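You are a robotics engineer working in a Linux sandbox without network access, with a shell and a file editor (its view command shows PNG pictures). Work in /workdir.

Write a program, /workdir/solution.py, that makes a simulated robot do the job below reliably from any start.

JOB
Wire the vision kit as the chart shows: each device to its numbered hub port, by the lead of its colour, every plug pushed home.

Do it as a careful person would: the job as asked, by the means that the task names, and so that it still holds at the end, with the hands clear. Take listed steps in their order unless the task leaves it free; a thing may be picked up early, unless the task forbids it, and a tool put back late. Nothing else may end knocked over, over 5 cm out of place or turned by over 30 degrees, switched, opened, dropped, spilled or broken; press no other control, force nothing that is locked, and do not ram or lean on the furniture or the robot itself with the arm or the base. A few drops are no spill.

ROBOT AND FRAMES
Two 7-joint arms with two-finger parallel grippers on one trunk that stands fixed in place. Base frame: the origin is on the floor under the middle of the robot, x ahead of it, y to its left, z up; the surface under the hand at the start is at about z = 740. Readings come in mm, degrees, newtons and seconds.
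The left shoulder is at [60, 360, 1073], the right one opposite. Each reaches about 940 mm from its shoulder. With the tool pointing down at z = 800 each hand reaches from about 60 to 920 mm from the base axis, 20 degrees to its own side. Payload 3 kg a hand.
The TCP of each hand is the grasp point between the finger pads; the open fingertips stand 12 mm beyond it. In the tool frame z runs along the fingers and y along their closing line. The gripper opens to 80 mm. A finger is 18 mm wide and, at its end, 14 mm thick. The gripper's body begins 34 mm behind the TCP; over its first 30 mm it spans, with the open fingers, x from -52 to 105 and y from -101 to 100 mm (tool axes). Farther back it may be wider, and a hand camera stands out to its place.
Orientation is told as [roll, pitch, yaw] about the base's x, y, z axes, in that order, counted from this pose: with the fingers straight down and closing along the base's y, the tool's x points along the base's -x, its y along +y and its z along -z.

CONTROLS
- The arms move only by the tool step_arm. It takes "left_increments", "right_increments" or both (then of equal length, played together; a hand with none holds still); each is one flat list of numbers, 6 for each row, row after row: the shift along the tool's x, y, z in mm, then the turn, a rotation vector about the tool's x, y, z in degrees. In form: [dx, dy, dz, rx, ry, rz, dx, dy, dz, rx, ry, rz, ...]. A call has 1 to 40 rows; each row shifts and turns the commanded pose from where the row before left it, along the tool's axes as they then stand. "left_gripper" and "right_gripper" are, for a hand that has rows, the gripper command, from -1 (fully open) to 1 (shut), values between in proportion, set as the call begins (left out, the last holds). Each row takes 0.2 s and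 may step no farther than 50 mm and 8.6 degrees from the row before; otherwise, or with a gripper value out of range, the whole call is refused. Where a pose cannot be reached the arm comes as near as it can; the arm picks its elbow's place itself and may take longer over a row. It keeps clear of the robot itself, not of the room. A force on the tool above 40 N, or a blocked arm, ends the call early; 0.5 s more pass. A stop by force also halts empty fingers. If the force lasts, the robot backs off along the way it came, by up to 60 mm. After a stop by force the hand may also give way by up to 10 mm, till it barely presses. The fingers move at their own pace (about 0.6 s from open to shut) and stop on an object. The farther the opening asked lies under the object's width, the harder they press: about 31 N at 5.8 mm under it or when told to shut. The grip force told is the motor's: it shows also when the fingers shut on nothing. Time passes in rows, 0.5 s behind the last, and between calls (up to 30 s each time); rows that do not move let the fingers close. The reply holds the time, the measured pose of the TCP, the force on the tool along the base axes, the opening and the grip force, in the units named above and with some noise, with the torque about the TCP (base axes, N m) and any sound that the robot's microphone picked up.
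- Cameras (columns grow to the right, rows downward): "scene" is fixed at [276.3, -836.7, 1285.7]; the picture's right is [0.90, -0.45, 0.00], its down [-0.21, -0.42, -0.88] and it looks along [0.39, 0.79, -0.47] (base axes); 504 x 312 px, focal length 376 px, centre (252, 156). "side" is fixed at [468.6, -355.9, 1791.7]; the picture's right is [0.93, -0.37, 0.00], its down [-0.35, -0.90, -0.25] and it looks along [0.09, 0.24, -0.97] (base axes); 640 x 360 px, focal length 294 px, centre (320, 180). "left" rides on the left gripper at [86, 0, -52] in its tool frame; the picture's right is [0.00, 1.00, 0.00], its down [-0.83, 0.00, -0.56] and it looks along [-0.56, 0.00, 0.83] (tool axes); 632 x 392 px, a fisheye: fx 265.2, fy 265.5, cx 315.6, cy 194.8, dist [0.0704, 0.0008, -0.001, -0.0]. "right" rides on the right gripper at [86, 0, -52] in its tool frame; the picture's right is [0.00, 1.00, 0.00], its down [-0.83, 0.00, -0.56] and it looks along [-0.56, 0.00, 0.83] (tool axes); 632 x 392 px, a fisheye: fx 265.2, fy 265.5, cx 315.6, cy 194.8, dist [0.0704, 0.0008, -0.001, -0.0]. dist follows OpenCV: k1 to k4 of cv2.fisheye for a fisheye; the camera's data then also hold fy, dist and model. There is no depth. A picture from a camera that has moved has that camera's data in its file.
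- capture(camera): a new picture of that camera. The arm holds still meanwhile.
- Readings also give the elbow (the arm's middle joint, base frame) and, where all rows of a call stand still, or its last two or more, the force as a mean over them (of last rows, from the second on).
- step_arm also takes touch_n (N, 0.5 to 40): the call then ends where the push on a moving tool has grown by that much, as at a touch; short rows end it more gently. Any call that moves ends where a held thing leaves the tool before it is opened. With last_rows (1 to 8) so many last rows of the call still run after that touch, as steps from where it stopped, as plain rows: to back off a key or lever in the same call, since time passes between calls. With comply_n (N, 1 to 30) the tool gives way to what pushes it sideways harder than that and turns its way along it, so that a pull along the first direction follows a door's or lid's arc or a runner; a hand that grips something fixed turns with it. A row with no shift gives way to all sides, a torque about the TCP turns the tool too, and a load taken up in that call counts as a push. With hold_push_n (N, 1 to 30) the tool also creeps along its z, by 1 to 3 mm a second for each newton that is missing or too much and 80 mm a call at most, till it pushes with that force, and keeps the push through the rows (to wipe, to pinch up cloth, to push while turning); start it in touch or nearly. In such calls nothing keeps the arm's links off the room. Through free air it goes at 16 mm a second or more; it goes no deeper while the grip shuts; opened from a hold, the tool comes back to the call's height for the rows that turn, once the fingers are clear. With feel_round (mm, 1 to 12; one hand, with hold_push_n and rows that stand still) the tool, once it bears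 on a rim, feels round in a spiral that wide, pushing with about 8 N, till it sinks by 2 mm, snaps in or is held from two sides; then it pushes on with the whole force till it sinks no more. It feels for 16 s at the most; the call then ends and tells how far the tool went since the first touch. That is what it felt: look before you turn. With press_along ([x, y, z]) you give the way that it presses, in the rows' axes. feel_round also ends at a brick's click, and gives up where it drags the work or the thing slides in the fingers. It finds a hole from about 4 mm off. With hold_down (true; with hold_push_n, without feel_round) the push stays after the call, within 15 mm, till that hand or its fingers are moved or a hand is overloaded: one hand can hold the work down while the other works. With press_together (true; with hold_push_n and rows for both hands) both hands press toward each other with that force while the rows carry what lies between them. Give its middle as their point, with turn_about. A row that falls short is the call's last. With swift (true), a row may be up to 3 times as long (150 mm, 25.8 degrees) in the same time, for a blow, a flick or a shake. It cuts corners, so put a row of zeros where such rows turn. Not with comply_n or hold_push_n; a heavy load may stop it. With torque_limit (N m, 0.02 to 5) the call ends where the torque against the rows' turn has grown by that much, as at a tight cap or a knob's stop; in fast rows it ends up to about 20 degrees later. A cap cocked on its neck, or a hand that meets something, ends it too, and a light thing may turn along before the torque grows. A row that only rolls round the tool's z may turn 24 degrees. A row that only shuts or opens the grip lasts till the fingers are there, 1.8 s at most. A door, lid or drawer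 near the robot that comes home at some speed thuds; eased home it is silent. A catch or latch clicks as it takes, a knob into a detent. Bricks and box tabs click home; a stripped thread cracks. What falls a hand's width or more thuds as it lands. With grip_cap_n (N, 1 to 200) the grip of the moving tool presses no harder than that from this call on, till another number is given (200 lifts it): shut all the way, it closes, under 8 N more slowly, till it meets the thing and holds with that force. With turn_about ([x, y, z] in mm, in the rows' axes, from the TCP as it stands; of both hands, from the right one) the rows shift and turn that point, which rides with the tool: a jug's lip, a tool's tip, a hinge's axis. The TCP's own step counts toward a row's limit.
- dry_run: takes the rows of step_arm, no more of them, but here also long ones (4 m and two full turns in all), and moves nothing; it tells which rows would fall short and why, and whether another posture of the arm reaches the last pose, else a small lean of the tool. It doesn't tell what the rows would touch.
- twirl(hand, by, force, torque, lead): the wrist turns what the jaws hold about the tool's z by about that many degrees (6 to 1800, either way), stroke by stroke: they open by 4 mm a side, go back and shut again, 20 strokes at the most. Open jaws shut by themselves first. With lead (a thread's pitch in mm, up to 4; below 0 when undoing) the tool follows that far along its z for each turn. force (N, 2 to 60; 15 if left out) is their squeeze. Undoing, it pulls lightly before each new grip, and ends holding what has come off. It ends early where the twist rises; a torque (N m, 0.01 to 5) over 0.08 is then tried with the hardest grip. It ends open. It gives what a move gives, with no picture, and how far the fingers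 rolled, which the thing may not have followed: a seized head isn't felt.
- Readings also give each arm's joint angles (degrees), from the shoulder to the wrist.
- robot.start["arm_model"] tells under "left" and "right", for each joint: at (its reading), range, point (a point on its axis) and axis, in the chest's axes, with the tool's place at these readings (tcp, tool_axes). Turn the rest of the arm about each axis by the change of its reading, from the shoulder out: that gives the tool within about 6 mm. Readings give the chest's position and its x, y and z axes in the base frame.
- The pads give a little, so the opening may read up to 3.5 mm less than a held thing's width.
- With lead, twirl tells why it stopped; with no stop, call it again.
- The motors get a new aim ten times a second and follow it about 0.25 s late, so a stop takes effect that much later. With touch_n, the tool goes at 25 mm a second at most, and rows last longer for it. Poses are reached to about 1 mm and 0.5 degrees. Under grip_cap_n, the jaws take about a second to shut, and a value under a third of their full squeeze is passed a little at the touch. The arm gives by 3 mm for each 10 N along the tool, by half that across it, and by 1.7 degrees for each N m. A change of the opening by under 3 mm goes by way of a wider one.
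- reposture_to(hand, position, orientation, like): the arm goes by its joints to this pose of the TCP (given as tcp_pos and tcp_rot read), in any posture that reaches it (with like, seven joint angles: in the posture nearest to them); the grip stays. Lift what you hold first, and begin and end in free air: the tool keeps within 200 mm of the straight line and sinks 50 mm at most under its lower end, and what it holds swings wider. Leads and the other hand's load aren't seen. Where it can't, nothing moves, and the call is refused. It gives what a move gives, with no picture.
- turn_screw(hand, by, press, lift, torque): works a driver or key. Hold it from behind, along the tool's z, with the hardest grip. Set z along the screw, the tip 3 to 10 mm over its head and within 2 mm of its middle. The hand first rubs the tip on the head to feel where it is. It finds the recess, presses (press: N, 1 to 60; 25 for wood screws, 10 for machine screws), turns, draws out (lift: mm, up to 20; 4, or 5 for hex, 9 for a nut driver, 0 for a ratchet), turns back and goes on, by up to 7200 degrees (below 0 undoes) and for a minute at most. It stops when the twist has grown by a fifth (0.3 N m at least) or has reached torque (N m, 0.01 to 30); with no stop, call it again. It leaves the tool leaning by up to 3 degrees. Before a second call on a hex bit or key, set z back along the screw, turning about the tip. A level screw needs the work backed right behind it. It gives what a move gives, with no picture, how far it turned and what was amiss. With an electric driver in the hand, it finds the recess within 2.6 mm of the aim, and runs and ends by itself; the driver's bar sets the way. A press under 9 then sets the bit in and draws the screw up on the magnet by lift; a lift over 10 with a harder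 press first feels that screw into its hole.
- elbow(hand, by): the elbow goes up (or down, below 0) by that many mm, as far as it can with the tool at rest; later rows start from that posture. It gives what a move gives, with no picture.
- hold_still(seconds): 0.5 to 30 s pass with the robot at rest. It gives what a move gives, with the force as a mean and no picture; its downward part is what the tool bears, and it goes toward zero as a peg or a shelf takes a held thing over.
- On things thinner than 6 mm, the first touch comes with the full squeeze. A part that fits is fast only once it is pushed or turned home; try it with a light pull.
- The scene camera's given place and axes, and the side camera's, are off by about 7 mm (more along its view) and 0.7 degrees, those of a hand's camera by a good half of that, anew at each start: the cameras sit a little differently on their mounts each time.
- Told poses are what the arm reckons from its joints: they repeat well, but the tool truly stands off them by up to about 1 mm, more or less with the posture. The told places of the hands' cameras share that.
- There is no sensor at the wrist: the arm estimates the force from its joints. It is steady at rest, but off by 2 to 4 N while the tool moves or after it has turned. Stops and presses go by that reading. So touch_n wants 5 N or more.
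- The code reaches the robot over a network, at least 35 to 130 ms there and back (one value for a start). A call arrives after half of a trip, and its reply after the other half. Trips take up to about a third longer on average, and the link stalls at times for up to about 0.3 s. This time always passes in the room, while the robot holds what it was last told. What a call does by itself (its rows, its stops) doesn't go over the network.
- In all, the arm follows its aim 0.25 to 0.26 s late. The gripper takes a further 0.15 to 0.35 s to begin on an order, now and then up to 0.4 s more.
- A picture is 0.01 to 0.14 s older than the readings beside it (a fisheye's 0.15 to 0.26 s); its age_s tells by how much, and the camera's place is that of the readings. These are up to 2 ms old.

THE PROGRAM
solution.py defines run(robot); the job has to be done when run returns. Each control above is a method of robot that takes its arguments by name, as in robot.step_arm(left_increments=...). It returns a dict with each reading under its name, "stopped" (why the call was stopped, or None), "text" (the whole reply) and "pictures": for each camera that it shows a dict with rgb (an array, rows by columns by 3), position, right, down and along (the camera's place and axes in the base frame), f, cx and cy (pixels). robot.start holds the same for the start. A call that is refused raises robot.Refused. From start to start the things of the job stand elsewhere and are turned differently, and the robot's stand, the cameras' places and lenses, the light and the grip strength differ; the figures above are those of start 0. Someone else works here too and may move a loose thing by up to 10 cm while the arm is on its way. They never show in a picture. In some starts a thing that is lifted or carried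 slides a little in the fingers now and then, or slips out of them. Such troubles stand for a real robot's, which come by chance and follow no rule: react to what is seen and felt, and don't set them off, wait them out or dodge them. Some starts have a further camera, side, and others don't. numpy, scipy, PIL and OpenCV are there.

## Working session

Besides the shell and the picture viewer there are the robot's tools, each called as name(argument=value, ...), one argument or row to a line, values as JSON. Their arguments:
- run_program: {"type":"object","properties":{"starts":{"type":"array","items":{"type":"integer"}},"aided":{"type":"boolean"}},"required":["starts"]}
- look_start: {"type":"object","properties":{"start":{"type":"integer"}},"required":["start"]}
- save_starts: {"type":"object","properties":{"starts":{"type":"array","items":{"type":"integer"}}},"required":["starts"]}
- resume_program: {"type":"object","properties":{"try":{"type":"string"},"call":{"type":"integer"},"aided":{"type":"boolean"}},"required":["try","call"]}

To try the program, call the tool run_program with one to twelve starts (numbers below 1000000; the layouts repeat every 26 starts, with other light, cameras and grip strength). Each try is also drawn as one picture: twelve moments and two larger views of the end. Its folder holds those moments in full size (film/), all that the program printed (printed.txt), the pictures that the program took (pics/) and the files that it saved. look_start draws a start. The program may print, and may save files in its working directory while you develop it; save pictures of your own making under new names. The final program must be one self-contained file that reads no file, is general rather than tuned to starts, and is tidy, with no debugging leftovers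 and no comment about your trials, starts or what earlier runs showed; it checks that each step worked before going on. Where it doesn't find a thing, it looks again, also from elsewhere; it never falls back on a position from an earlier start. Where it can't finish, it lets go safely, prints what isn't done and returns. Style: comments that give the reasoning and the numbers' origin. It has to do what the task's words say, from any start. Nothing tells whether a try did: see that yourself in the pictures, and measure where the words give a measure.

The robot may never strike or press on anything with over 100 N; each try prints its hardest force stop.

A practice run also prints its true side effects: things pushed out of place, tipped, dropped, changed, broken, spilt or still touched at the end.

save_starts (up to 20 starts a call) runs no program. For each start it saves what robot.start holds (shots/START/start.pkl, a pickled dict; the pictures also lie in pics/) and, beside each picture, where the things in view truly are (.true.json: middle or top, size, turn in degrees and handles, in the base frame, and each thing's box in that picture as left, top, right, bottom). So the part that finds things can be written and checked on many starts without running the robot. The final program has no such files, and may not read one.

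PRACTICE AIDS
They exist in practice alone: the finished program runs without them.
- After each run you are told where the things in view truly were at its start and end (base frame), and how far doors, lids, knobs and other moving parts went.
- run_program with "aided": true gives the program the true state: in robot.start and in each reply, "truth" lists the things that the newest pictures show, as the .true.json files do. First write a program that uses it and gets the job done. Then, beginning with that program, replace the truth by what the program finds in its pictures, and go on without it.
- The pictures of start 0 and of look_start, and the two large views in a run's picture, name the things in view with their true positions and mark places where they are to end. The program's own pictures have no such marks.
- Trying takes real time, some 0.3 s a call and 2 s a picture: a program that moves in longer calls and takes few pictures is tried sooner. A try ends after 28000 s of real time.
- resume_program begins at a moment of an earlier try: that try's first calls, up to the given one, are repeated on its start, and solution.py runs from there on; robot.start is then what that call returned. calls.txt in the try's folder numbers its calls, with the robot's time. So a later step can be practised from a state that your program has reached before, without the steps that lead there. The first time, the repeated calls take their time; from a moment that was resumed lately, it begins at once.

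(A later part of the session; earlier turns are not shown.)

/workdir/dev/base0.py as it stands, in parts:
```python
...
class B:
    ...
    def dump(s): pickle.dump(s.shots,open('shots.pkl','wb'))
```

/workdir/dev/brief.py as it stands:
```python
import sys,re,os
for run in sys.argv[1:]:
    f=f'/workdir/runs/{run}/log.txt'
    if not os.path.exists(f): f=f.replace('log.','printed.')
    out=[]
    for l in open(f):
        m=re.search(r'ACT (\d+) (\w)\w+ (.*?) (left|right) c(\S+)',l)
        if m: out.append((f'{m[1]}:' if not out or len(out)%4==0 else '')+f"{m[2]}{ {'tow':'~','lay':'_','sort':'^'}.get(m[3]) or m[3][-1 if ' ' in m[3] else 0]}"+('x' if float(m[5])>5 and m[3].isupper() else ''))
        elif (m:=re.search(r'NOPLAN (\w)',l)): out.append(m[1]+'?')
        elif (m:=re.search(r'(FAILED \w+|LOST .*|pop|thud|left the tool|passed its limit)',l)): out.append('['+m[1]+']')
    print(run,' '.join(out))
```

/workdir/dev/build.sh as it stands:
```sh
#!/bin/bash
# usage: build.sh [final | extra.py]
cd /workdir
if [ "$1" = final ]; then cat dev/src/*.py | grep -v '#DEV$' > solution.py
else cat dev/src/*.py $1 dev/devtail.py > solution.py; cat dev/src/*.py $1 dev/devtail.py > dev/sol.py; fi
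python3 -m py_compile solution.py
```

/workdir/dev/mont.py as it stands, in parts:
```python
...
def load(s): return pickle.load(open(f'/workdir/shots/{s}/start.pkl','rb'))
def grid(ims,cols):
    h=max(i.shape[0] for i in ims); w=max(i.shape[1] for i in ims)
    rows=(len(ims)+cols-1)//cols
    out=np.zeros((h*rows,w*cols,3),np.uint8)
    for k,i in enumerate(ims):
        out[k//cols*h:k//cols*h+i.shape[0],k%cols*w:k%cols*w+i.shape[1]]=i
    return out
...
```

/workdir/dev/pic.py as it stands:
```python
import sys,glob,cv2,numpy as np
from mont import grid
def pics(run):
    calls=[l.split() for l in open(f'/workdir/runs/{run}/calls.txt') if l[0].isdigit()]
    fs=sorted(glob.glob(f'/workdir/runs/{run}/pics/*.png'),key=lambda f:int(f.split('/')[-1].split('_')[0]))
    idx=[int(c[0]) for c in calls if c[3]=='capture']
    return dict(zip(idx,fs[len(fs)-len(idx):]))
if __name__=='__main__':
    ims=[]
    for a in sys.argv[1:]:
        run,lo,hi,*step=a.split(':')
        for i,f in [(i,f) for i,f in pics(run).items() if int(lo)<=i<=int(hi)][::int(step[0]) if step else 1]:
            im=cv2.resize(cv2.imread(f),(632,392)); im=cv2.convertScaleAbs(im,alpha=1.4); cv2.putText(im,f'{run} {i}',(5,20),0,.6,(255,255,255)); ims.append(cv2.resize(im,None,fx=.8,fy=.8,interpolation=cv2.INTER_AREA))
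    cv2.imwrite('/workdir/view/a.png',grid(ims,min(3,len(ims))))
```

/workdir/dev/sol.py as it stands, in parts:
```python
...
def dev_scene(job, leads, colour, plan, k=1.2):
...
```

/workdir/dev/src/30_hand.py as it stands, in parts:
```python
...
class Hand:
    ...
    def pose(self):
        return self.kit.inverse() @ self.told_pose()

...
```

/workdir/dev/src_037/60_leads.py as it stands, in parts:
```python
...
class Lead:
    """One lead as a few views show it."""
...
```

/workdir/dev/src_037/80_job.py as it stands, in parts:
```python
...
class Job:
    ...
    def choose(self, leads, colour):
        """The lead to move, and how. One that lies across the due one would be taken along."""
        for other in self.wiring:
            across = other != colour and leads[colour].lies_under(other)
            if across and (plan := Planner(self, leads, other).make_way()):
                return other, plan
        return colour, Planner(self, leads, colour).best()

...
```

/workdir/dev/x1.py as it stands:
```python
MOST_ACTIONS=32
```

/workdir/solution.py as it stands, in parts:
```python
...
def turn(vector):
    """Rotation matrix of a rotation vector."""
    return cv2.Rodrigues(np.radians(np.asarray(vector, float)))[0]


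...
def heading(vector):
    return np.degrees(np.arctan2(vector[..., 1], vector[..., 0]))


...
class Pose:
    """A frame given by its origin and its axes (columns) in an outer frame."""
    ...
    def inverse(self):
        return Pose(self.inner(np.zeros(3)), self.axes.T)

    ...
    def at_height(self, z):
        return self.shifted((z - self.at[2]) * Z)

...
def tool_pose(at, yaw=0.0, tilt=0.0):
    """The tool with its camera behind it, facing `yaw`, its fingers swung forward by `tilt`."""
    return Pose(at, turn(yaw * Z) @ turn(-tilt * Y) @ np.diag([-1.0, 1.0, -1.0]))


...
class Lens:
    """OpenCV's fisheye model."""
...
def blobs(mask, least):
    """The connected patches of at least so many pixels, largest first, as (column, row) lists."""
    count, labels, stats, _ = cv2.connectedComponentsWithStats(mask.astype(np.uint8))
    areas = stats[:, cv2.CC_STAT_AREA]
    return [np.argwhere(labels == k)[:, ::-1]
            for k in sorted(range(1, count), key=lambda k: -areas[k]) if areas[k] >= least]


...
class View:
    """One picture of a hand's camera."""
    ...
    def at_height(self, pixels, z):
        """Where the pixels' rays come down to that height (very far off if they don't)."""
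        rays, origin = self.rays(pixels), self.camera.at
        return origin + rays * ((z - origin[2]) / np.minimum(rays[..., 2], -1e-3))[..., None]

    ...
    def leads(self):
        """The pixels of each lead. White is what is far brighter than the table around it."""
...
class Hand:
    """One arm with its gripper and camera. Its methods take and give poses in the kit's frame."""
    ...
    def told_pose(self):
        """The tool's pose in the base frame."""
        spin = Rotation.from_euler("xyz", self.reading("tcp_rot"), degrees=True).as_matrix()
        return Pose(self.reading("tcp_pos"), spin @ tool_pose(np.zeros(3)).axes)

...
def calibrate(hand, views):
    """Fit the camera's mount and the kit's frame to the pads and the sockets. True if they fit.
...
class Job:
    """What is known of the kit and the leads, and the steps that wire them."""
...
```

View /workdir/view/a.png

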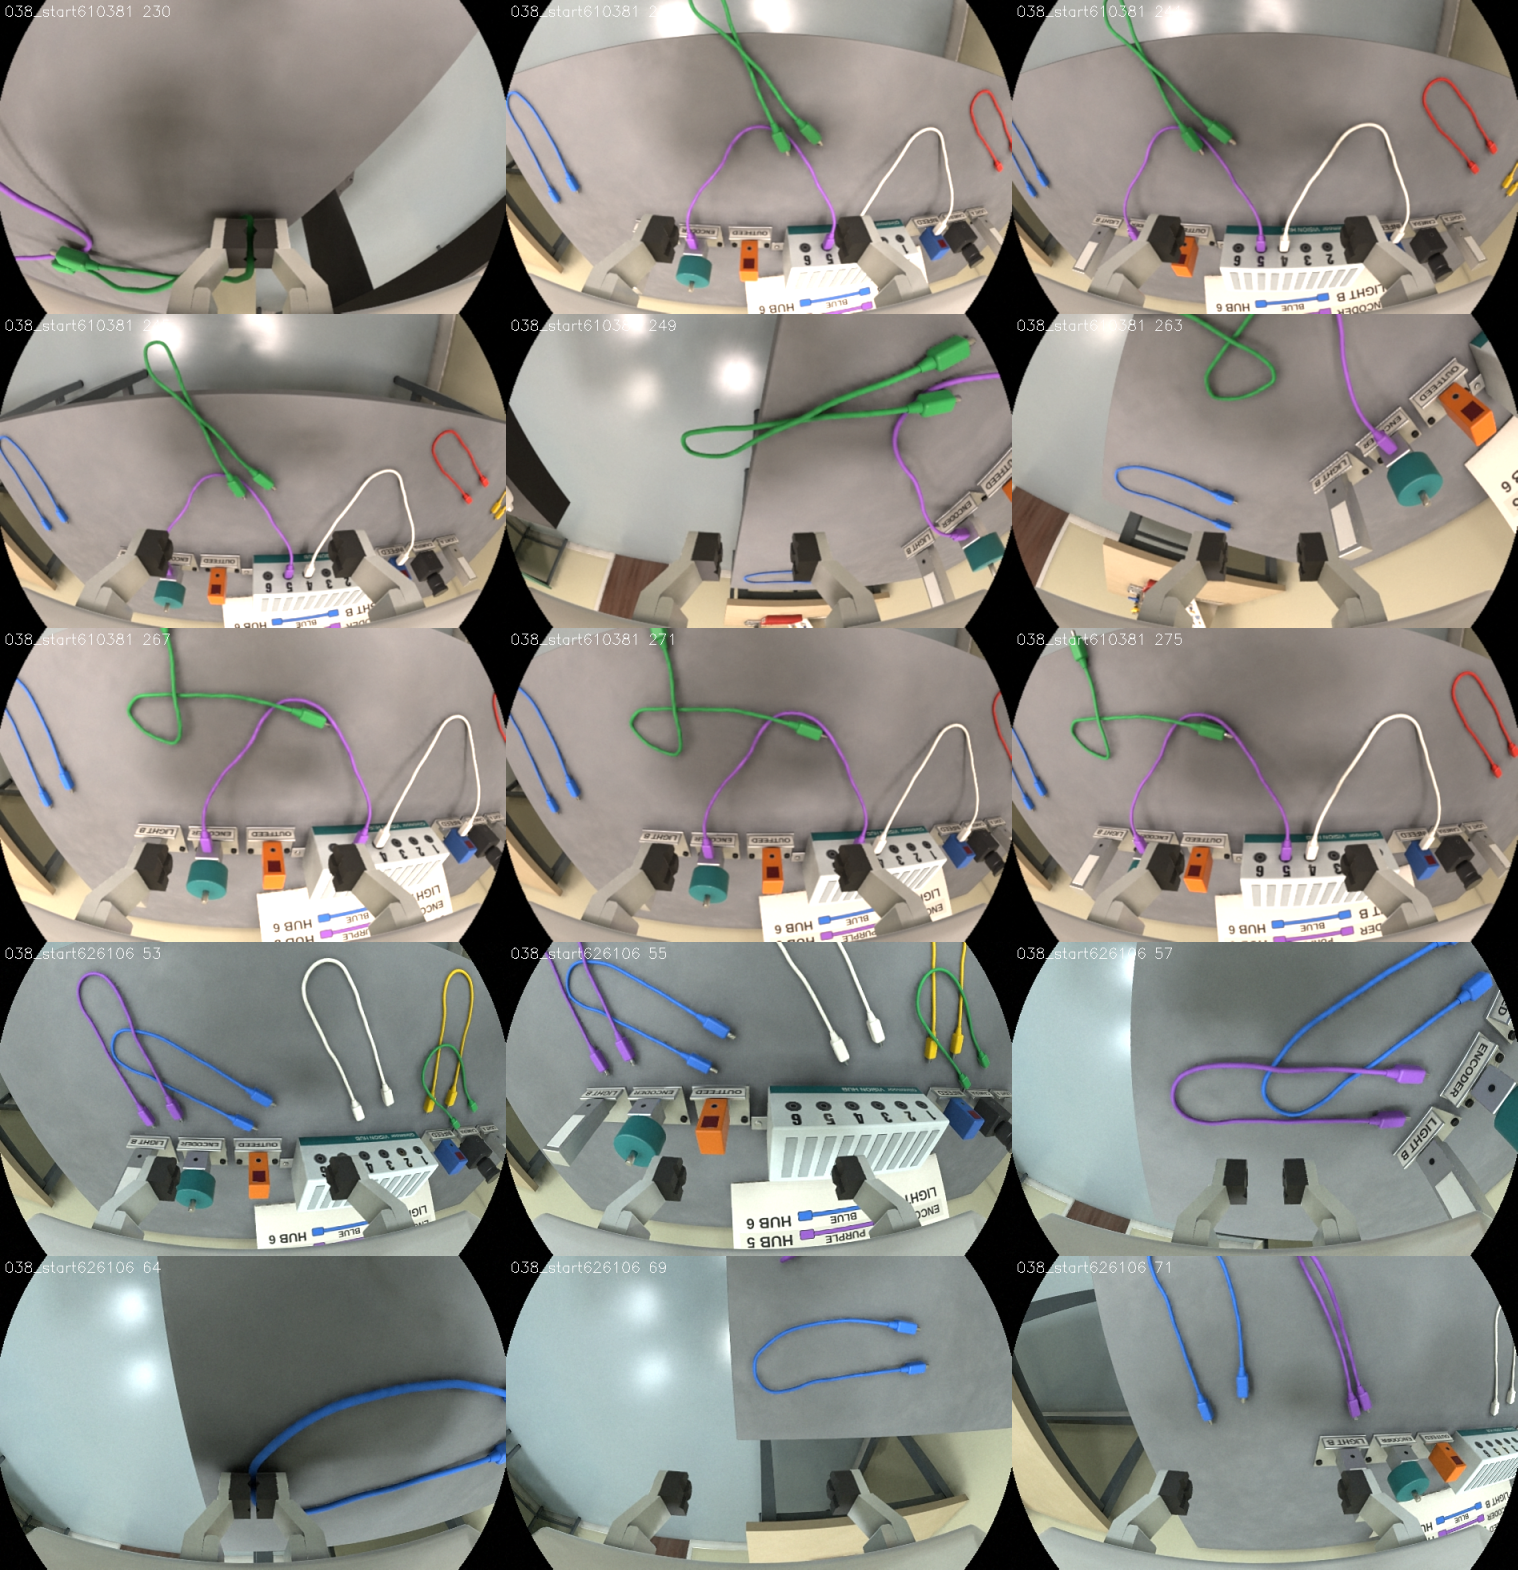

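```bash
cd /workdir/dev; ./build.sh dev/x1.py; cp final_038.py ../solution.py; cat calib.py; cat > fin.py <<'E'
"""views of any run (also of final builds) from its pictures alone"""
import json,cv2,numpy as np,sol as S,pickle,os,glob
from pic import pics
from scipy.spatial.transform import Rotation
ST,_=pickle.load(open('/workdir/runs/037_start85150/rec.pkl','rb'))
class R: start=ST
def cam(p): return S.Pose(p['position'],Rotation.from_matrix(np.transpose([p['right'],p['down'],p['along']])).as_matrix())
_h=S.Hand(R,'left',S.Pose()); CT=cam(ST['pictures']['left']).inverse()@_h.told_pose()
def view(job,f,opening=80):
    p=json.load(open(f[:-3]+'json')); p['rgb']=cv2.imread(f)[...,::-1].copy(); h=job.hands['right' in f.split('/')[-1]]
    if not getattr(h,'own',0): h.lens=S.Lens(p); h.own=1
    v=S.View(h,p); v.told_camera=cam(p); v.told_tool=cam(p)@CT; v.opening=opening; return v
def job_of(run):
    job=S.Job(R); P=pics(run); c=f'/tmp/fin_{run}.pkl'
    if os.path.exists(c):
        for h,(k,m) in zip(job.hands,pickle.load(open(c,'rb'))): h.kit,h.mount=S.Pose(*k),S.Pose(*m)
    else:
        vs=[view(job,f) for f in list(P.values())[:8]]
        for h,v in ((job.hands[1],vs[:4]),(job.hands[0],vs[4:])):
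            h.kit=v[1].told_tool@S.tool_pose((-60,h.side*300,100),0,25).inverse(); h.kit=S.Pose(h.kit.at,S.turn(S.heading(h.kit.axes[:,0])*S.Z)); assert S.calibrate(h,v)
        pickle.dump([((h.kit.at,h.kit.axes),(h.mount.at,h.mount.axes)) for h in job.hands],open(c,'wb'))
    job.wiring={'yellow':('LIGHT A','HUB 1'),'red':('CAMERA','HUB 3'),'white':('INFEED','HUB 4'),'green':('OUTFEED','HUB 2'),'purple':('ENCODER','HUB 5'),'blue':('LIGHT B','HUB 6')}
    job.loose={c:[] for c in job.wiring}
    return job,P
def tool(job,f):
    return job.hands['right' in f.split('/')[-1]].kit.inverse()@cam(json.load(open(f[:-3]+'json')))@CT
E
cat > t_edge.py <<'E'
import sys; from fin import *; from mont import grid
S.log=lambda *a:0
ims=[]
for run in sys.argv[1:]:
    job,P=job_of(run)
    for i,f in P.items():
        t=tool(job,f)
        if t.at[2]<60 and t.at[0]<-230:
            v=view(job,f,3); best=None
            x=v.at_height(np.stack(np.meshgrid(range(v.rgb.shape[1]),range(v.rgb.shape[0])),-1),0.0)[...,0]-t.at[0]
            c=max(S.COLOURS,key=lambda c:(v.leads[c]&(x>-20)&(x<100)&~v.hidden).sum()*(0.3 if c=='white' else 1))
            m=v.leads[c]; b=[len(b) for b in S.blobs(m&(x>50)&(x<90),10)]
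            n=(m&(x>60)&(x<250)).sum()
            print(run,i,c,n,b)
            if len(b)!=2 or min(b)<150:
                im=cv2.convertScaleAbs(v.rgb[...,::-1].copy(),alpha=1.4); im[(x>50)&(x<90)&~m]//=2; im=cv2.resize(im,(500,310)); cv2.putText(im,f'{run} {i} {b}',(5,20),0,.5,(255,255,255)); ims.append(im)
cv2.imwrite('/workdir/view/a.png',grid(ims,3))
E
python3 t_edge.py $(cd ../runs; ls -d 037_* 038_*)
```

```text
import sol as S,numpy as np,pickle,os
from replay import *
def job_of(run):
    """A calibrated Job on the replay of a run."""
    r=Replay(run); L=S.log; S.log=lambda *a:None
    j=S.Job(r); f=f'/workdir/runs/{run}/calib.pkl'
    if os.path.exists(f):
        for h,(k,m) in zip(j.hands,pickle.load(open(f,'rb'))): h.kit,h.mount=S.Pose(*k),S.Pose(*m)
    else:
        j.find_kit(); [j.calibrate_hand(h) for h in j.hands[::-1]]
        pickle.dump([((h.kit.at,h.kit.axes),(h.mount.at,h.mount.axes)) for h in j.hands],open(f,'wb'))
    j.wiring={'yellow':('LIGHT A','HUB 1'),'red':('CAMERA','HUB 3'),'white':('INFEED','HUB 4'),'green':('OUTFEED','HUB 2'),'purple':('ENCODER','HUB 5'),'blue':('LIGHT B','HUB 6')}
    S.log=L
    return r,j
def view_of(r,j,call):
    n,kw,q=r.rec[call-1]; h=next(h for h in j.hands if h.name==kw['camera'])
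    h.reply=next(q for n,_,q in r.rec[:call][::-1] if n!='capture' and not isinstance(q,str))
    return S.View(h,with_rgb(q)['pictures'][h.name])
037_start217719 64 blue 3429 [861, 337]
037_start217719 85 yellow 3059 [925, 397]
037_start217719 150 green 1442 [1114]
037_start217719 178 red 2739 [1991, 534]
037_start294635 64 blue 2939 [1203, 612]
037_start294635 97 yellow 3361 [1076, 540]
037_start294635 240 yellow 820 [154, 66]
037_start315670 64 purple 2501 [1185, 352]
037_start315670 84 blue 2869 [813, 373]
037_start315670 117 yellow 3095 [1166, 623]
037_start315670 188 yellow 371 [1454]
037_start502241 65 blue 3092 [1052, 417]
037_start502241 86 yellow 3164 [789, 358]
037_start55488 64 purple 2787 [570, 388]
037_start55488 84 purple 612 [1020]
037_start55488 105 yellow 3214 [699, 686]
037_start55488 188 red 2953 [1410, 397]
037_start563751 64 blue 3174 [939, 384]
037_start563751 86 yellow 3242 [1153, 686]
037_start597796 64 purple 2429 [1144, 335]
037_start597796 84 blue 3289 [993, 442]
037_start597796 105 yellow 3376 [1038, 421]
037_start597796 189 yellow 1970 [2328]
037_start634056 64 blue 3537 [1220, 519]
037_start634056 97 yellow 2719 [747, 542]
037_start634056 281 yellow 0 [351]
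037_start646002 65 purple 2726 [634, 411]
037_start646002 92 yellow 3227 [1077, 636]
037_start646002 156 purple 893 [160, 144]
037_start656149 64 blue 2994 [880, 413]
037_start656149 97 yellow 2614 [892, 312]
037_start656149 169 green 2629 [576, 333]
037_start656149 229 blue 3039 [1041, 382]
037_start821094 64 blue 3369 [1095, 597]
037_start821094 97 yellow 3092 [1047, 558]
037_start85150 64 blue 3148 [1265, 563]
037_start85150 97 yellow 3205 [1238, 611]
037_start85150 209 purple 1902 [675, 357, 187, 113]
038_start199423 64 blue 2950 [1342, 639]
038_start199423 97 yellow 3028 [910, 396]
038_start199423 261 yellow 1177 [398, 30]
038_start225767 64 blue 2880 [878, 371]
038_start225767 85 yellow 3238 [993, 401]
038_start225767 204 green 2783 [499, 375]
038_start316376 64 purple 2167 [1593, 332]
038_start316376 84 purple 614 [1791]
038_start316376 106 yellow 3411 [1184, 459]
038_start377394 65 purple 2338 [1186, 341]
038_start377394 85 blue 2873 [834, 341]
038_start377394 118 yellow 2933 [1125, 577]
038_start377394 190 yellow 567 [1491]
038_start593665 65 blue 3035 [1001, 439]
038_start593665 98 yellow 3100 [850, 387]
038_start610381 64 blue 3036 [1291, 613]
038_start610381 97 yellow 3045 [889, 378]
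038_start610381 230 green 1485 [775]
038_start610381 256 green 0 [34]
038_start626106 64 blue 3128 [1119, 595]
038_start626106 97 yellow 3023 [930, 380]
038_start626106 259 purple 2018 [382, 126]
038_start637998 64 blue 3205 [947, 759]
038_start637998 91 yellow 3017 [1038, 398]
038_start779517 64 blue 2858 [851, 482]
038_start779517 98 yellow 3903 [2672]
038_start807068 64 blue 2999 [903, 375]
038_start807068 97 yellow 3382 [1043, 625]
038_start876747 64 blue 3035 [744, 325]
038_start876747 97 yellow 2896 [972, 483]
038_start959432 64 purple 2764 [611, 306]
038_start959432 85 blue 3068 [393, 254]
038_start959432 118 yellow 3267 [1203, 578]
```

View /workdir/view/a.png

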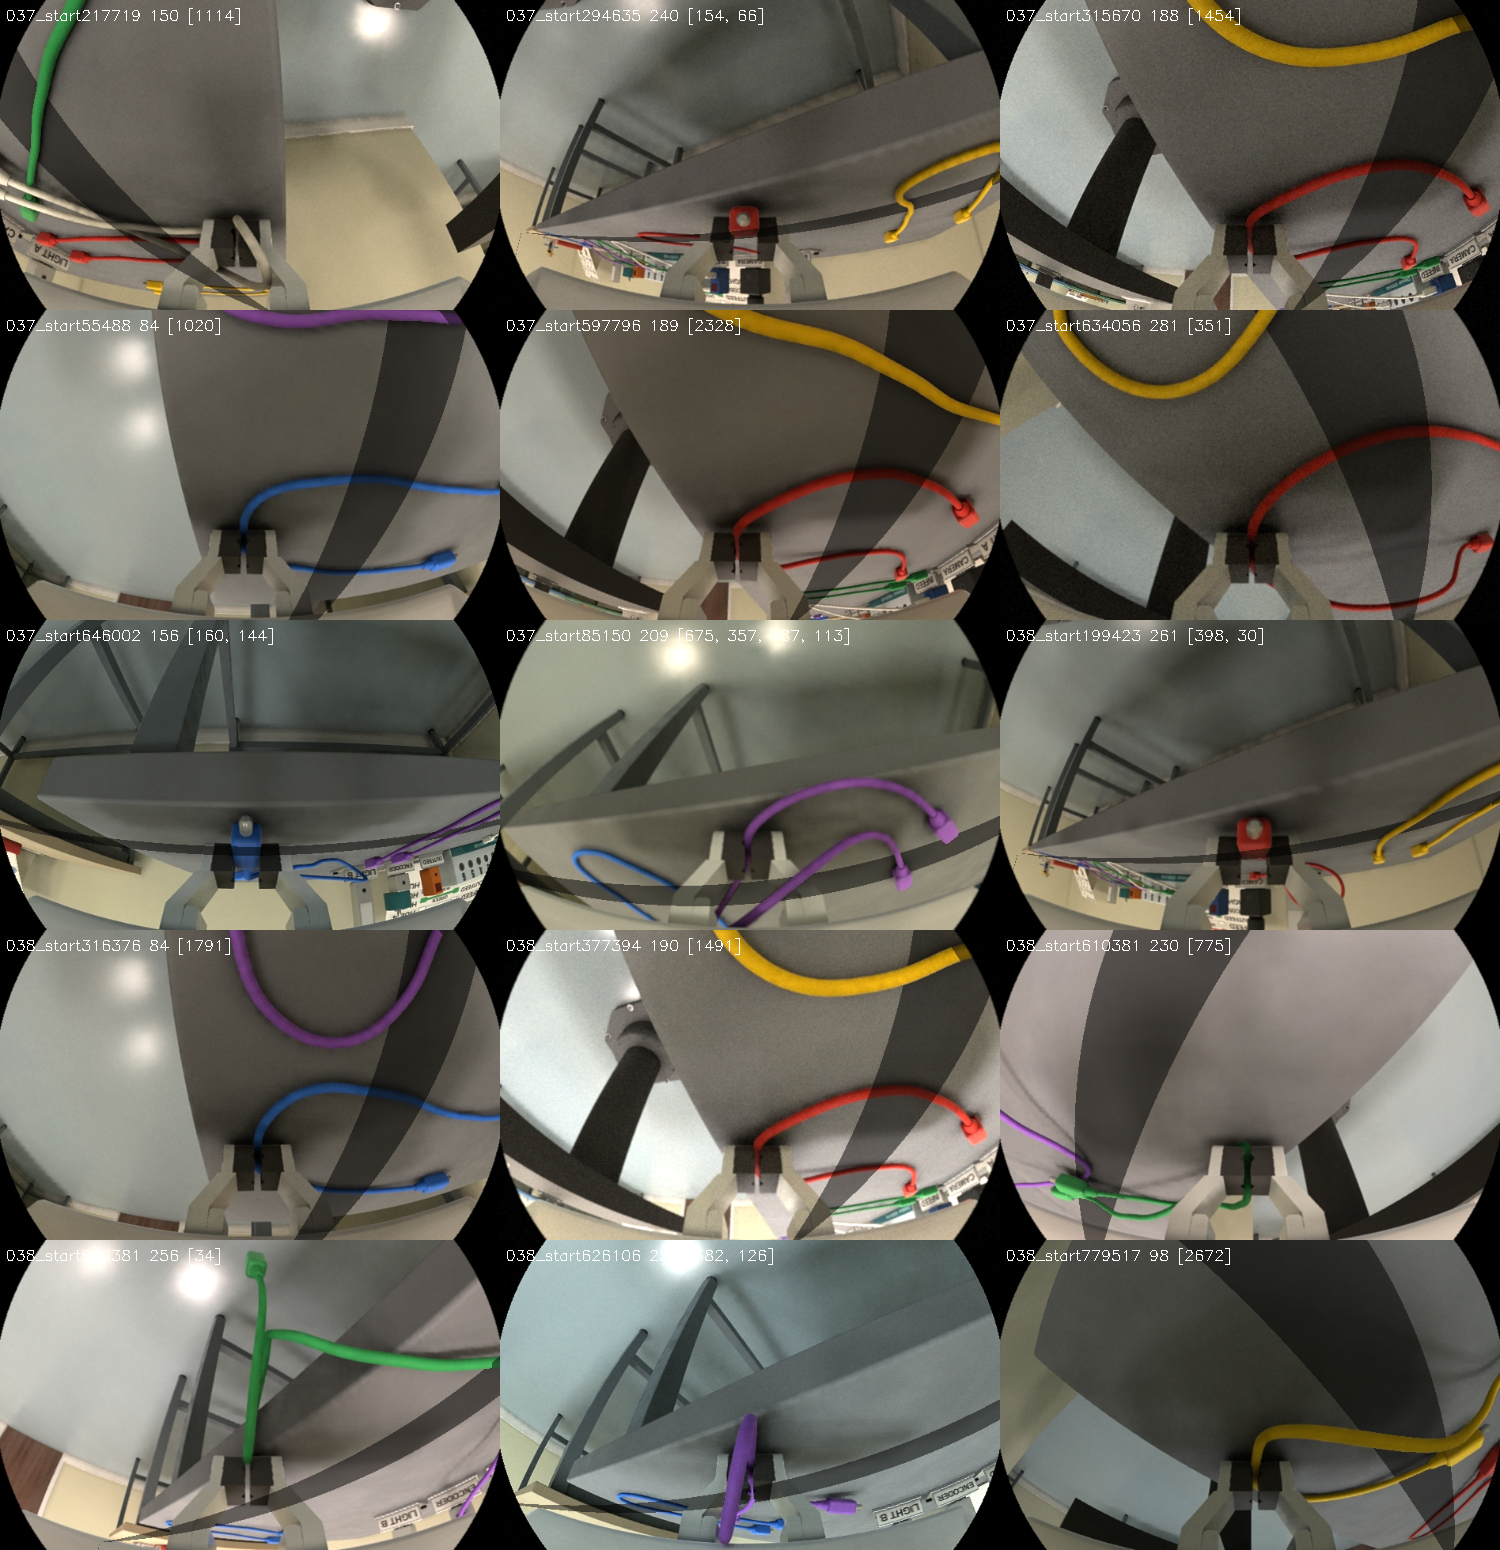

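```bash
cd /workdir/dev; cat > t_fin.py <<'E'
import sys; from fin import *; from mont import grid
S._OUT='/tmp/'; ims=[]
for a in sys.argv[1:]:
    run,call,c,done,*sh=a.split(':'); job,P=job_of(run); print(a)
    vs=[view(job,f) for i,f in P.items() if i<=int(call) and i>int(call)-12][-3:]; job.hand=vs[0].hand
    for col,socks in job.wiring.items():
        if col[0] in done:
            for s in socks: job.seated[s]=None
    job.shifts[c]=sh
    leads={k:S.Lead(vs,k) for k in job.wiring}
    col,plan=job.choose(leads,c); S.dev_scene(job,leads,col,plan); ims.append(cv2.imread('/tmp/act_0000.jpg'))
    for p in leads[c].plugs: print('   z',p.cord[:,2].round().astype(int)[:45])
    b=leads[c].bits; im=np.zeros((200,ims[-1].shape[1],3),np.uint8); m=b[:,:2].mean(0); u=np.linalg.svd(b[:,:2]-m,full_matrices=False)[2][0]
    Q=lambda p:(int(312+2.4*((p[:2]-m)@u)),int(190-2.4*p[2]))
    for p in b: cv2.circle(im,Q(p),1,(255,255,255))
    for p in leads[c].plugs:
        for q in p.cord: cv2.circle(im,Q(q),3,(0,255,0))
    if plan: cv2.circle(im,Q(plan.grasp.pose.at),8,(0,0,255),2)
    ims[-1]=cv2.resize(np.vstack([ims[-1],im]),None,fx=.8,fy=.8,interpolation=cv2.INTER_AREA)
cv2.imwrite('/workdir/view/a.png',grid(ims,min(3,len(ims))))
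E
grep -h ACT ../runs/037_start217719/log.txt | sed -n 3,5p;  grep -h "ACT.*purple sort" ../runs/037_start85150/log.txt; grep -h "ACT.*red sort" ../runs/036_start103172/log.txt; python3 brief.py 036_start103172
python3 t_fin.py 038_start626106:250:purple:wgr 038_start610381:220:green:wp 038_start610381:247:green:wp:set_aside 037_start85150:200:purple:wg 037_start217719:141:white::tow
```

```text
[122 196s] ACT 122 white tow right c8.4 [-173.7 -138.4   38.3] yaw 46 tilt 0 open 18.0 -> [-223.8 -115.8   38.3] 30 z 25.0
[141 224s] ACT 141 white sort right c10.3 [-240.6 -142.7   15. ] yaw 62 tilt 12 open 26.75 -> [-255.  255.   15.] 82 z 280.0
[168 271s] ACT 168 white sort left c11.3 [-278.6  264.    13.4] yaw -41 tilt 0 open 18.0 -> [-255.   255.    13.4] -123 z 260.0
[200 349s] ACT 200 purple sort right c11.9 [-177.3 -391.7   13.4] yaw -107 tilt 0 open 33.75 -> [-255.  -425.    13.4] -12 z 310.0
[419 720s] ACT 419 red sort left c17.6 [-137.8  -41.5   15. ] yaw -50 tilt 12 open 26.75 -> [-255.  425.   15.] -98 z 300.0
036_start103172 55:b^ b? y^ y? 120:wI w4 g^ g^ 209:g2 gO p5 p!x [pop] pE r? b6 341:bB r? y1 yA r? r? r^ [thud] r? r? r? r?
038_start626106:250:purple:wgr
[0 0s]     purple [(0.78, -52, -338, 6, 25, 0), (0.79, -62, -327, 7, 30, 0)] [110, 185]
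[0 0s]       sort 265 -85.68
[0 0s]     plans [(0.0, 'HUB 5', False), (12.5, 'ENCODER', True)] [(22.8, 'tow', -338), (12.2, 'sort', -338)]
[0 0s] ACT 0 purple sort right c12.2 [-181.5 -401.3   15. ] yaw 54 tilt 12 open 26.75 -> [-255. -425.   15.] -32 z 310.0
   z [ 7  6  7  7  7  8  8 10 11 14 14 16 16 16 18 20 20 20 22 28 34 34]
   z [6 5 5 5 5 5 5 5 4 2 2 2 2 2 2 4 4 5 7 7 5 2 2 2 2 2 2 2 2 2 2 2 2 2 2 2 2]
038_start610381:220:green:wp
[0 0s]     green [(0.96, -91, 194, 6, 67, 1), (0.99, -56, 189, 6, 55, 0)] [190, 180]
[0 0s]     white [] []
[0 0s]       sort 220 57.95
[0 0s]       sort 220 58.93
[0 0s]     plans [(4.2, 'OUTFEED', False), (11.3, 'HUB 2', True)] [(22.8, 'tow', 194), (21.5, 'sort', 188), (20.1, 'sort', 194)]
[0 0s] ACT 0 green sort right c20.1 [-162.3   23.7   48.7] yaw 64 tilt 0 open 18.0 -> [-255.  -255.    16.1] 123 z 265.0
   z [ 6  2  2  2  4  5  4  2  4  8  8 10 10 10 10 10  8  8  8  8  9 10  9 10  8  7  5  4  3  7  8  8 10 14 19 23 29 33]
   z [ 6  5  5  7  7  8 10 11 11 12 19 19 20 22 25 28 28 28 29 32 37 38 43 45 47 49 50 52 53 53 54 53 52 49 41 35]
038_start610381:247:green:wp:set_aside
[0 0s]     green [(0.93, -166, -131, 9, 27, -3), (1.0, -174, -98, 6, 47, 1)] [125, 110]
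[0 0s]     plans [(3.4, 'HUB 2', False), (8.9, 'OUTFEED', True)] []
[0 0s] NOPLAN green
   z [6 4 4 4 4 4 4 4 5 5 5 7 7 8 7 8 7 5 4 4 4 2 2 2 2]
   z [10 10 10 10  8  8  7  7  5  5  5  4  4  2  4  5  4  4  4  2  2  2]
037_start85150:200:purple:wg
[0 0s]     purple [(1.0, -44, -337, 6, 19, 0), (1.0, -55, -311, 7, 34, 0)] [185, 115]
[0 0s]       sort 265 95.58
[0 0s]     plans [(0.0, 'HUB 5', False), (12.6, 'ENCODER', True)] [(22.3, 'tow', -336), (12.0, 'sort', -336)]
[0 0s] ACT 0 purple sort right c12.0 [-177.3 -391.5   13.4] yaw -107 tilt 0 open 33.75 -> [-255.  -425.    13.4] -12 z 310.0
   z [6 5 5 5 5 4 4 4 4 4 2 2 2 2 2 2 3 5 5 2 2 2 2 2 2 2 2 2 2 2 2 2 2 2 2 2 2]
   z [ 7  7  7  7  7  7  8  9 10 11 13 14 16 17 17 19 20 20 22 26 34 35 35]
037_start217719:141:white::tow
[0 0s]     white [(1.0, -102, -46, 7, 33, 0), (1.0, -84, -66, 7, 28, 0)] [195, 175]
[0 0s]       sort 235 -18.75
[0 0s]       sort 235 20.33
[0 0s]     plans [(0.0, 'INFEED', False), (11.4, 'HUB 4', True)] [(16.2, 'HUB 4', -66), (10.6, 'tow', -45), (9.1, 'sort', -45), (10.3, 'sort', -66)]
[0 0s] ACT 0 white sort right c9.1 [-233.8 -148.    24.8] yaw 75 tilt 12 open 18.0 -> [-255.   255.    16.1] 57 z 280.0
   z [ 7  7  8  8  8 10 10 11 13 14 16 17 19 22 25 26 26 29 28 29 34 35 40 41 44 47 46 42 37 31 25 22 16 14 13  3  3  2  2]
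   z [7 5 5 7 7 7 7 7 7 7 6 5 5 5 4 2 2 2 4 5 4 2 2 2 2 2 2 2 2 2 2 2 2 2 2]
```

View /workdir/view/a.png

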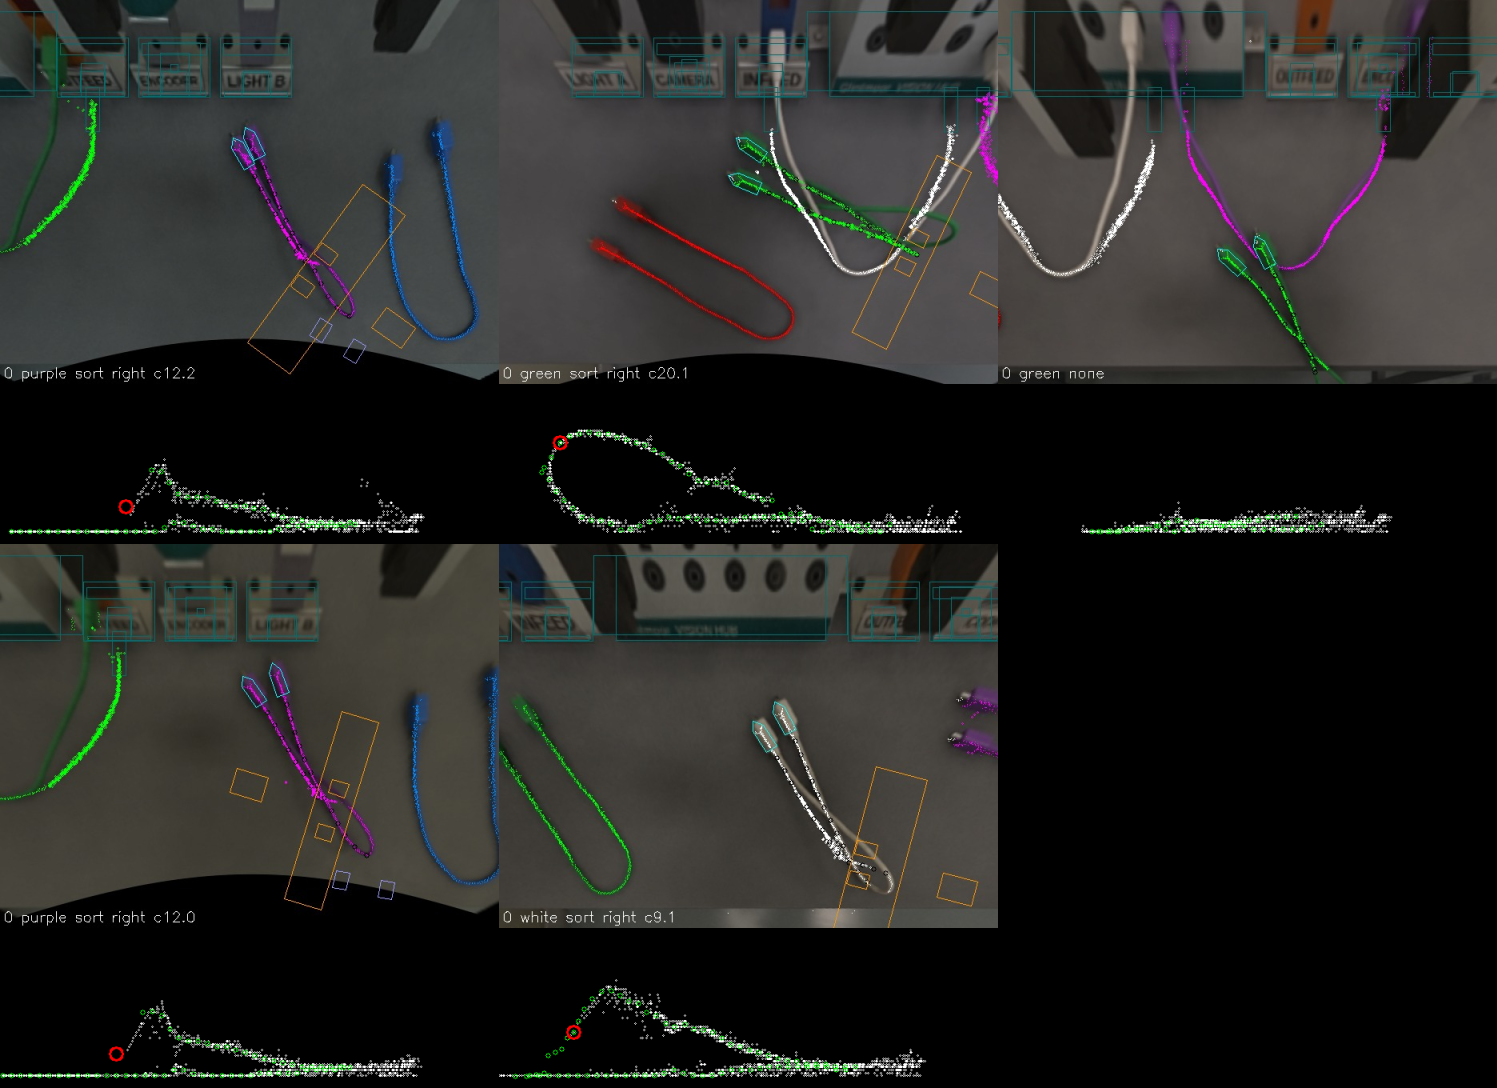

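```bash
cd /workdir/dev; ls *.py | tr '\n' ' '; grep -l -i resum *.py; for f in $(ls -t x*.py | head -4); do echo "== $f"; head -40 $f; done; cat ed.py nums.py
```

```text
acts.py ba0.py base0.py brief.py calib.py cam.py col.py data.py devtail.py draw.py e1.py e2.py e3.py e34.py e34b.py e36.py e37.py e4.py e5.py e6.py ed.py ends.py fin.py final_038.py inhand.py lands.py m2.py meas.py mont.py nums.py pic.py replay.py s_cover.py s_push.py s_under.py sh.py sol.py sorts.py t_a.py t_aside.py t_at.py t_chart.py t_edge.py t_fin.py t_hook.py t_kit.py t_leads.py t_left.py t_move.py t_noise.py t_order.py t_pad.py t_pad2.py t_plan.py t_top.py top.py twins.py x1.py xr.py xr_base.py xr.py
xr_base.py
== xr.py
import pickle as _p2, types as _ty
def resumed(robot, cases):
    """A Job on a resumed run, with that run's calibration."""
    def miss(c):
        q = _p2.load(open(f'/workdir/runs/{c[0]}/rec.pkl','rb'))[1][c[1]-1][2]
        return sum(np.abs(np.subtract(q[k], robot.start[k])).sum() for k in ('left_tcp_pos','right_tcp_pos','time_s'))
    case = min(cases, key=miss); start, rec = _p2.load(open(f'/workdir/runs/{case[0]}/rec.pkl','rb'))
    job = Job(_ty.SimpleNamespace(start=start))
    for h,(k,m) in zip(job.hands,_p2.load(open(f'/workdir/runs/{case[0]}/calib.pkl','rb'))):
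        h.kit,h.mount,h.robot,h.reply=Pose(*k),Pose(*m),robot,robot.start
    job.wiring={'yellow':('LIGHT A','HUB 1'),'red':('CAMERA','HUB 3'),'white':('INFEED','HUB 4'),'green':('OUTFEED','HUB 2'),'purple':('ENCODER','HUB 5'),'blue':('LIGHT B','HUB 6')}
    job.loose={c:[] for c in job.wiring}
    for i,(n,kw,q) in enumerate(rec[:case[1]]):
        if n=='step_arm': job.hand=job.hands['right_increments' in kw]
        if isinstance(q,dict) and 'snap' in str(q.get('heard')):
            h=job.hand; h.reply=rec[i+1][2]; pose=h.pose(); h.reply=robot.start
            s=min(SOCKETS,key=lambda s:abs(SOCKETS[s]-pose.at[1]))
            roll=-32*np.sign(SOCKETS[s])*s.startswith('LIGHT')
            job.seated[s]=Grasp(0,h,pose,RELEASE_OPENING,pose.inverse()@Pose(seat_of(s),turn(roll*X)))
    log(case, miss(case))
    return job, case
CASES=[('016_start22',277,'red'),('015_start13',103,'blue'),('015_start15',301,'red'),('015_start23',102,'blue'),('016_start10',432,'recheck'),('016_start20',494,'hang')]
def run(robot):
    job,case=resumed(robot,CASES); hand=job.hand
    if case[2]=='recheck': job.press_again()
    elif case[2]=='hang':
        for _ in range(3):
            if job.empty_sockets('yellow'): job.act('yellow')
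    else:
        for side in (1,-1,1,-1):
            f=hand.look_from(hand.pose().at_height(TRAVEL_Z)).shows_hooked(case[2]); log('hooked',f); robot.capture(camera='scene')
            if not f: break
            job.shed(side)
    job.finish()
== xr_base.py
import pickle as _p2, types as _ty
def resumed(robot, cases):
    """A Job on a resumed run, with that run's calibration."""
    def miss(c):
        q = _p2.load(open(f'/workdir/runs/{c[0]}/rec.pkl','rb'))[1][c[1]-1][2]
        return sum(np.abs(np.subtract(q[k], robot.start[k])).sum() for k in ('left_tcp_pos','right_tcp_pos','time_s'))
    case = min(cases, key=miss); start, rec = _p2.load(open(f'/workdir/runs/{case[0]}/rec.pkl','rb'))
    job = Job(_ty.SimpleNamespace(start=start))
    for h,(k,m) in zip(job.hands,_p2.load(open(f'/workdir/runs/{case[0]}/calib.pkl','rb'))):
        h.kit,h.mount,h.robot,h.reply=Pose(*k),Pose(*m),robot,robot.start
    job.wiring={'yellow':('LIGHT A','HUB 1'),'red':('CAMERA','HUB 3'),'white':('INFEED','HUB 4'),'green':('OUTFEED','HUB 2'),'purple':('ENCODER','HUB 5'),'blue':('LIGHT B','HUB 6')}
    job.loose={c:[] for c in job.wiring}
    for i,(n,kw,q) in enumerate(rec[:case[1]]):
        if n=='step_arm': job.hand=job.hands['right_increments' in kw]
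        if isinstance(q,dict) and 'snap' in str(q.get('heard')):
            h=job.hand; h.reply=rec[i+1][2]; pose=h.pose(); h.reply=robot.start
            s=min(SOCKETS,key=lambda s:abs(SOCKETS[s]-pose.at[1]))
            roll=-32*np.sign(SOCKETS[s])*s.startswith('LIGHT')
            job.seated[s]=Grasp(0,h,pose,RELEASE_OPENING,pose.inverse()@Pose(seat_of(s),turn(roll*X)))
    log(case, miss(case))
    return job, case
== x1.py
MOST_ACTIONS=32
D='/workdir/dev/src/'
def sub(f,a,b):
    t=open(D+f).read(); assert t.count(a)==1,(f,a,t.count(a)); open(D+f,'w').write(t.replace(a,b))
def span(f,a,b,new):
    t=open(D+f).read(); i=t.index(a); j=t.index(b,i+1) if b else len(t); open(D+f,'w').write(t[:i]+new+t[j:])
import sys,random,glob,re
used={int(re.search(r'start(\d+)',f)[1]) for f in glob.glob('/workdir/runs/*_start*')}
out=[]
for l in sys.argv[1:]:
    while (n:=26*random.randrange(2,38000)+int(l)) in used: pass
    out.append(n)
print(out)
```

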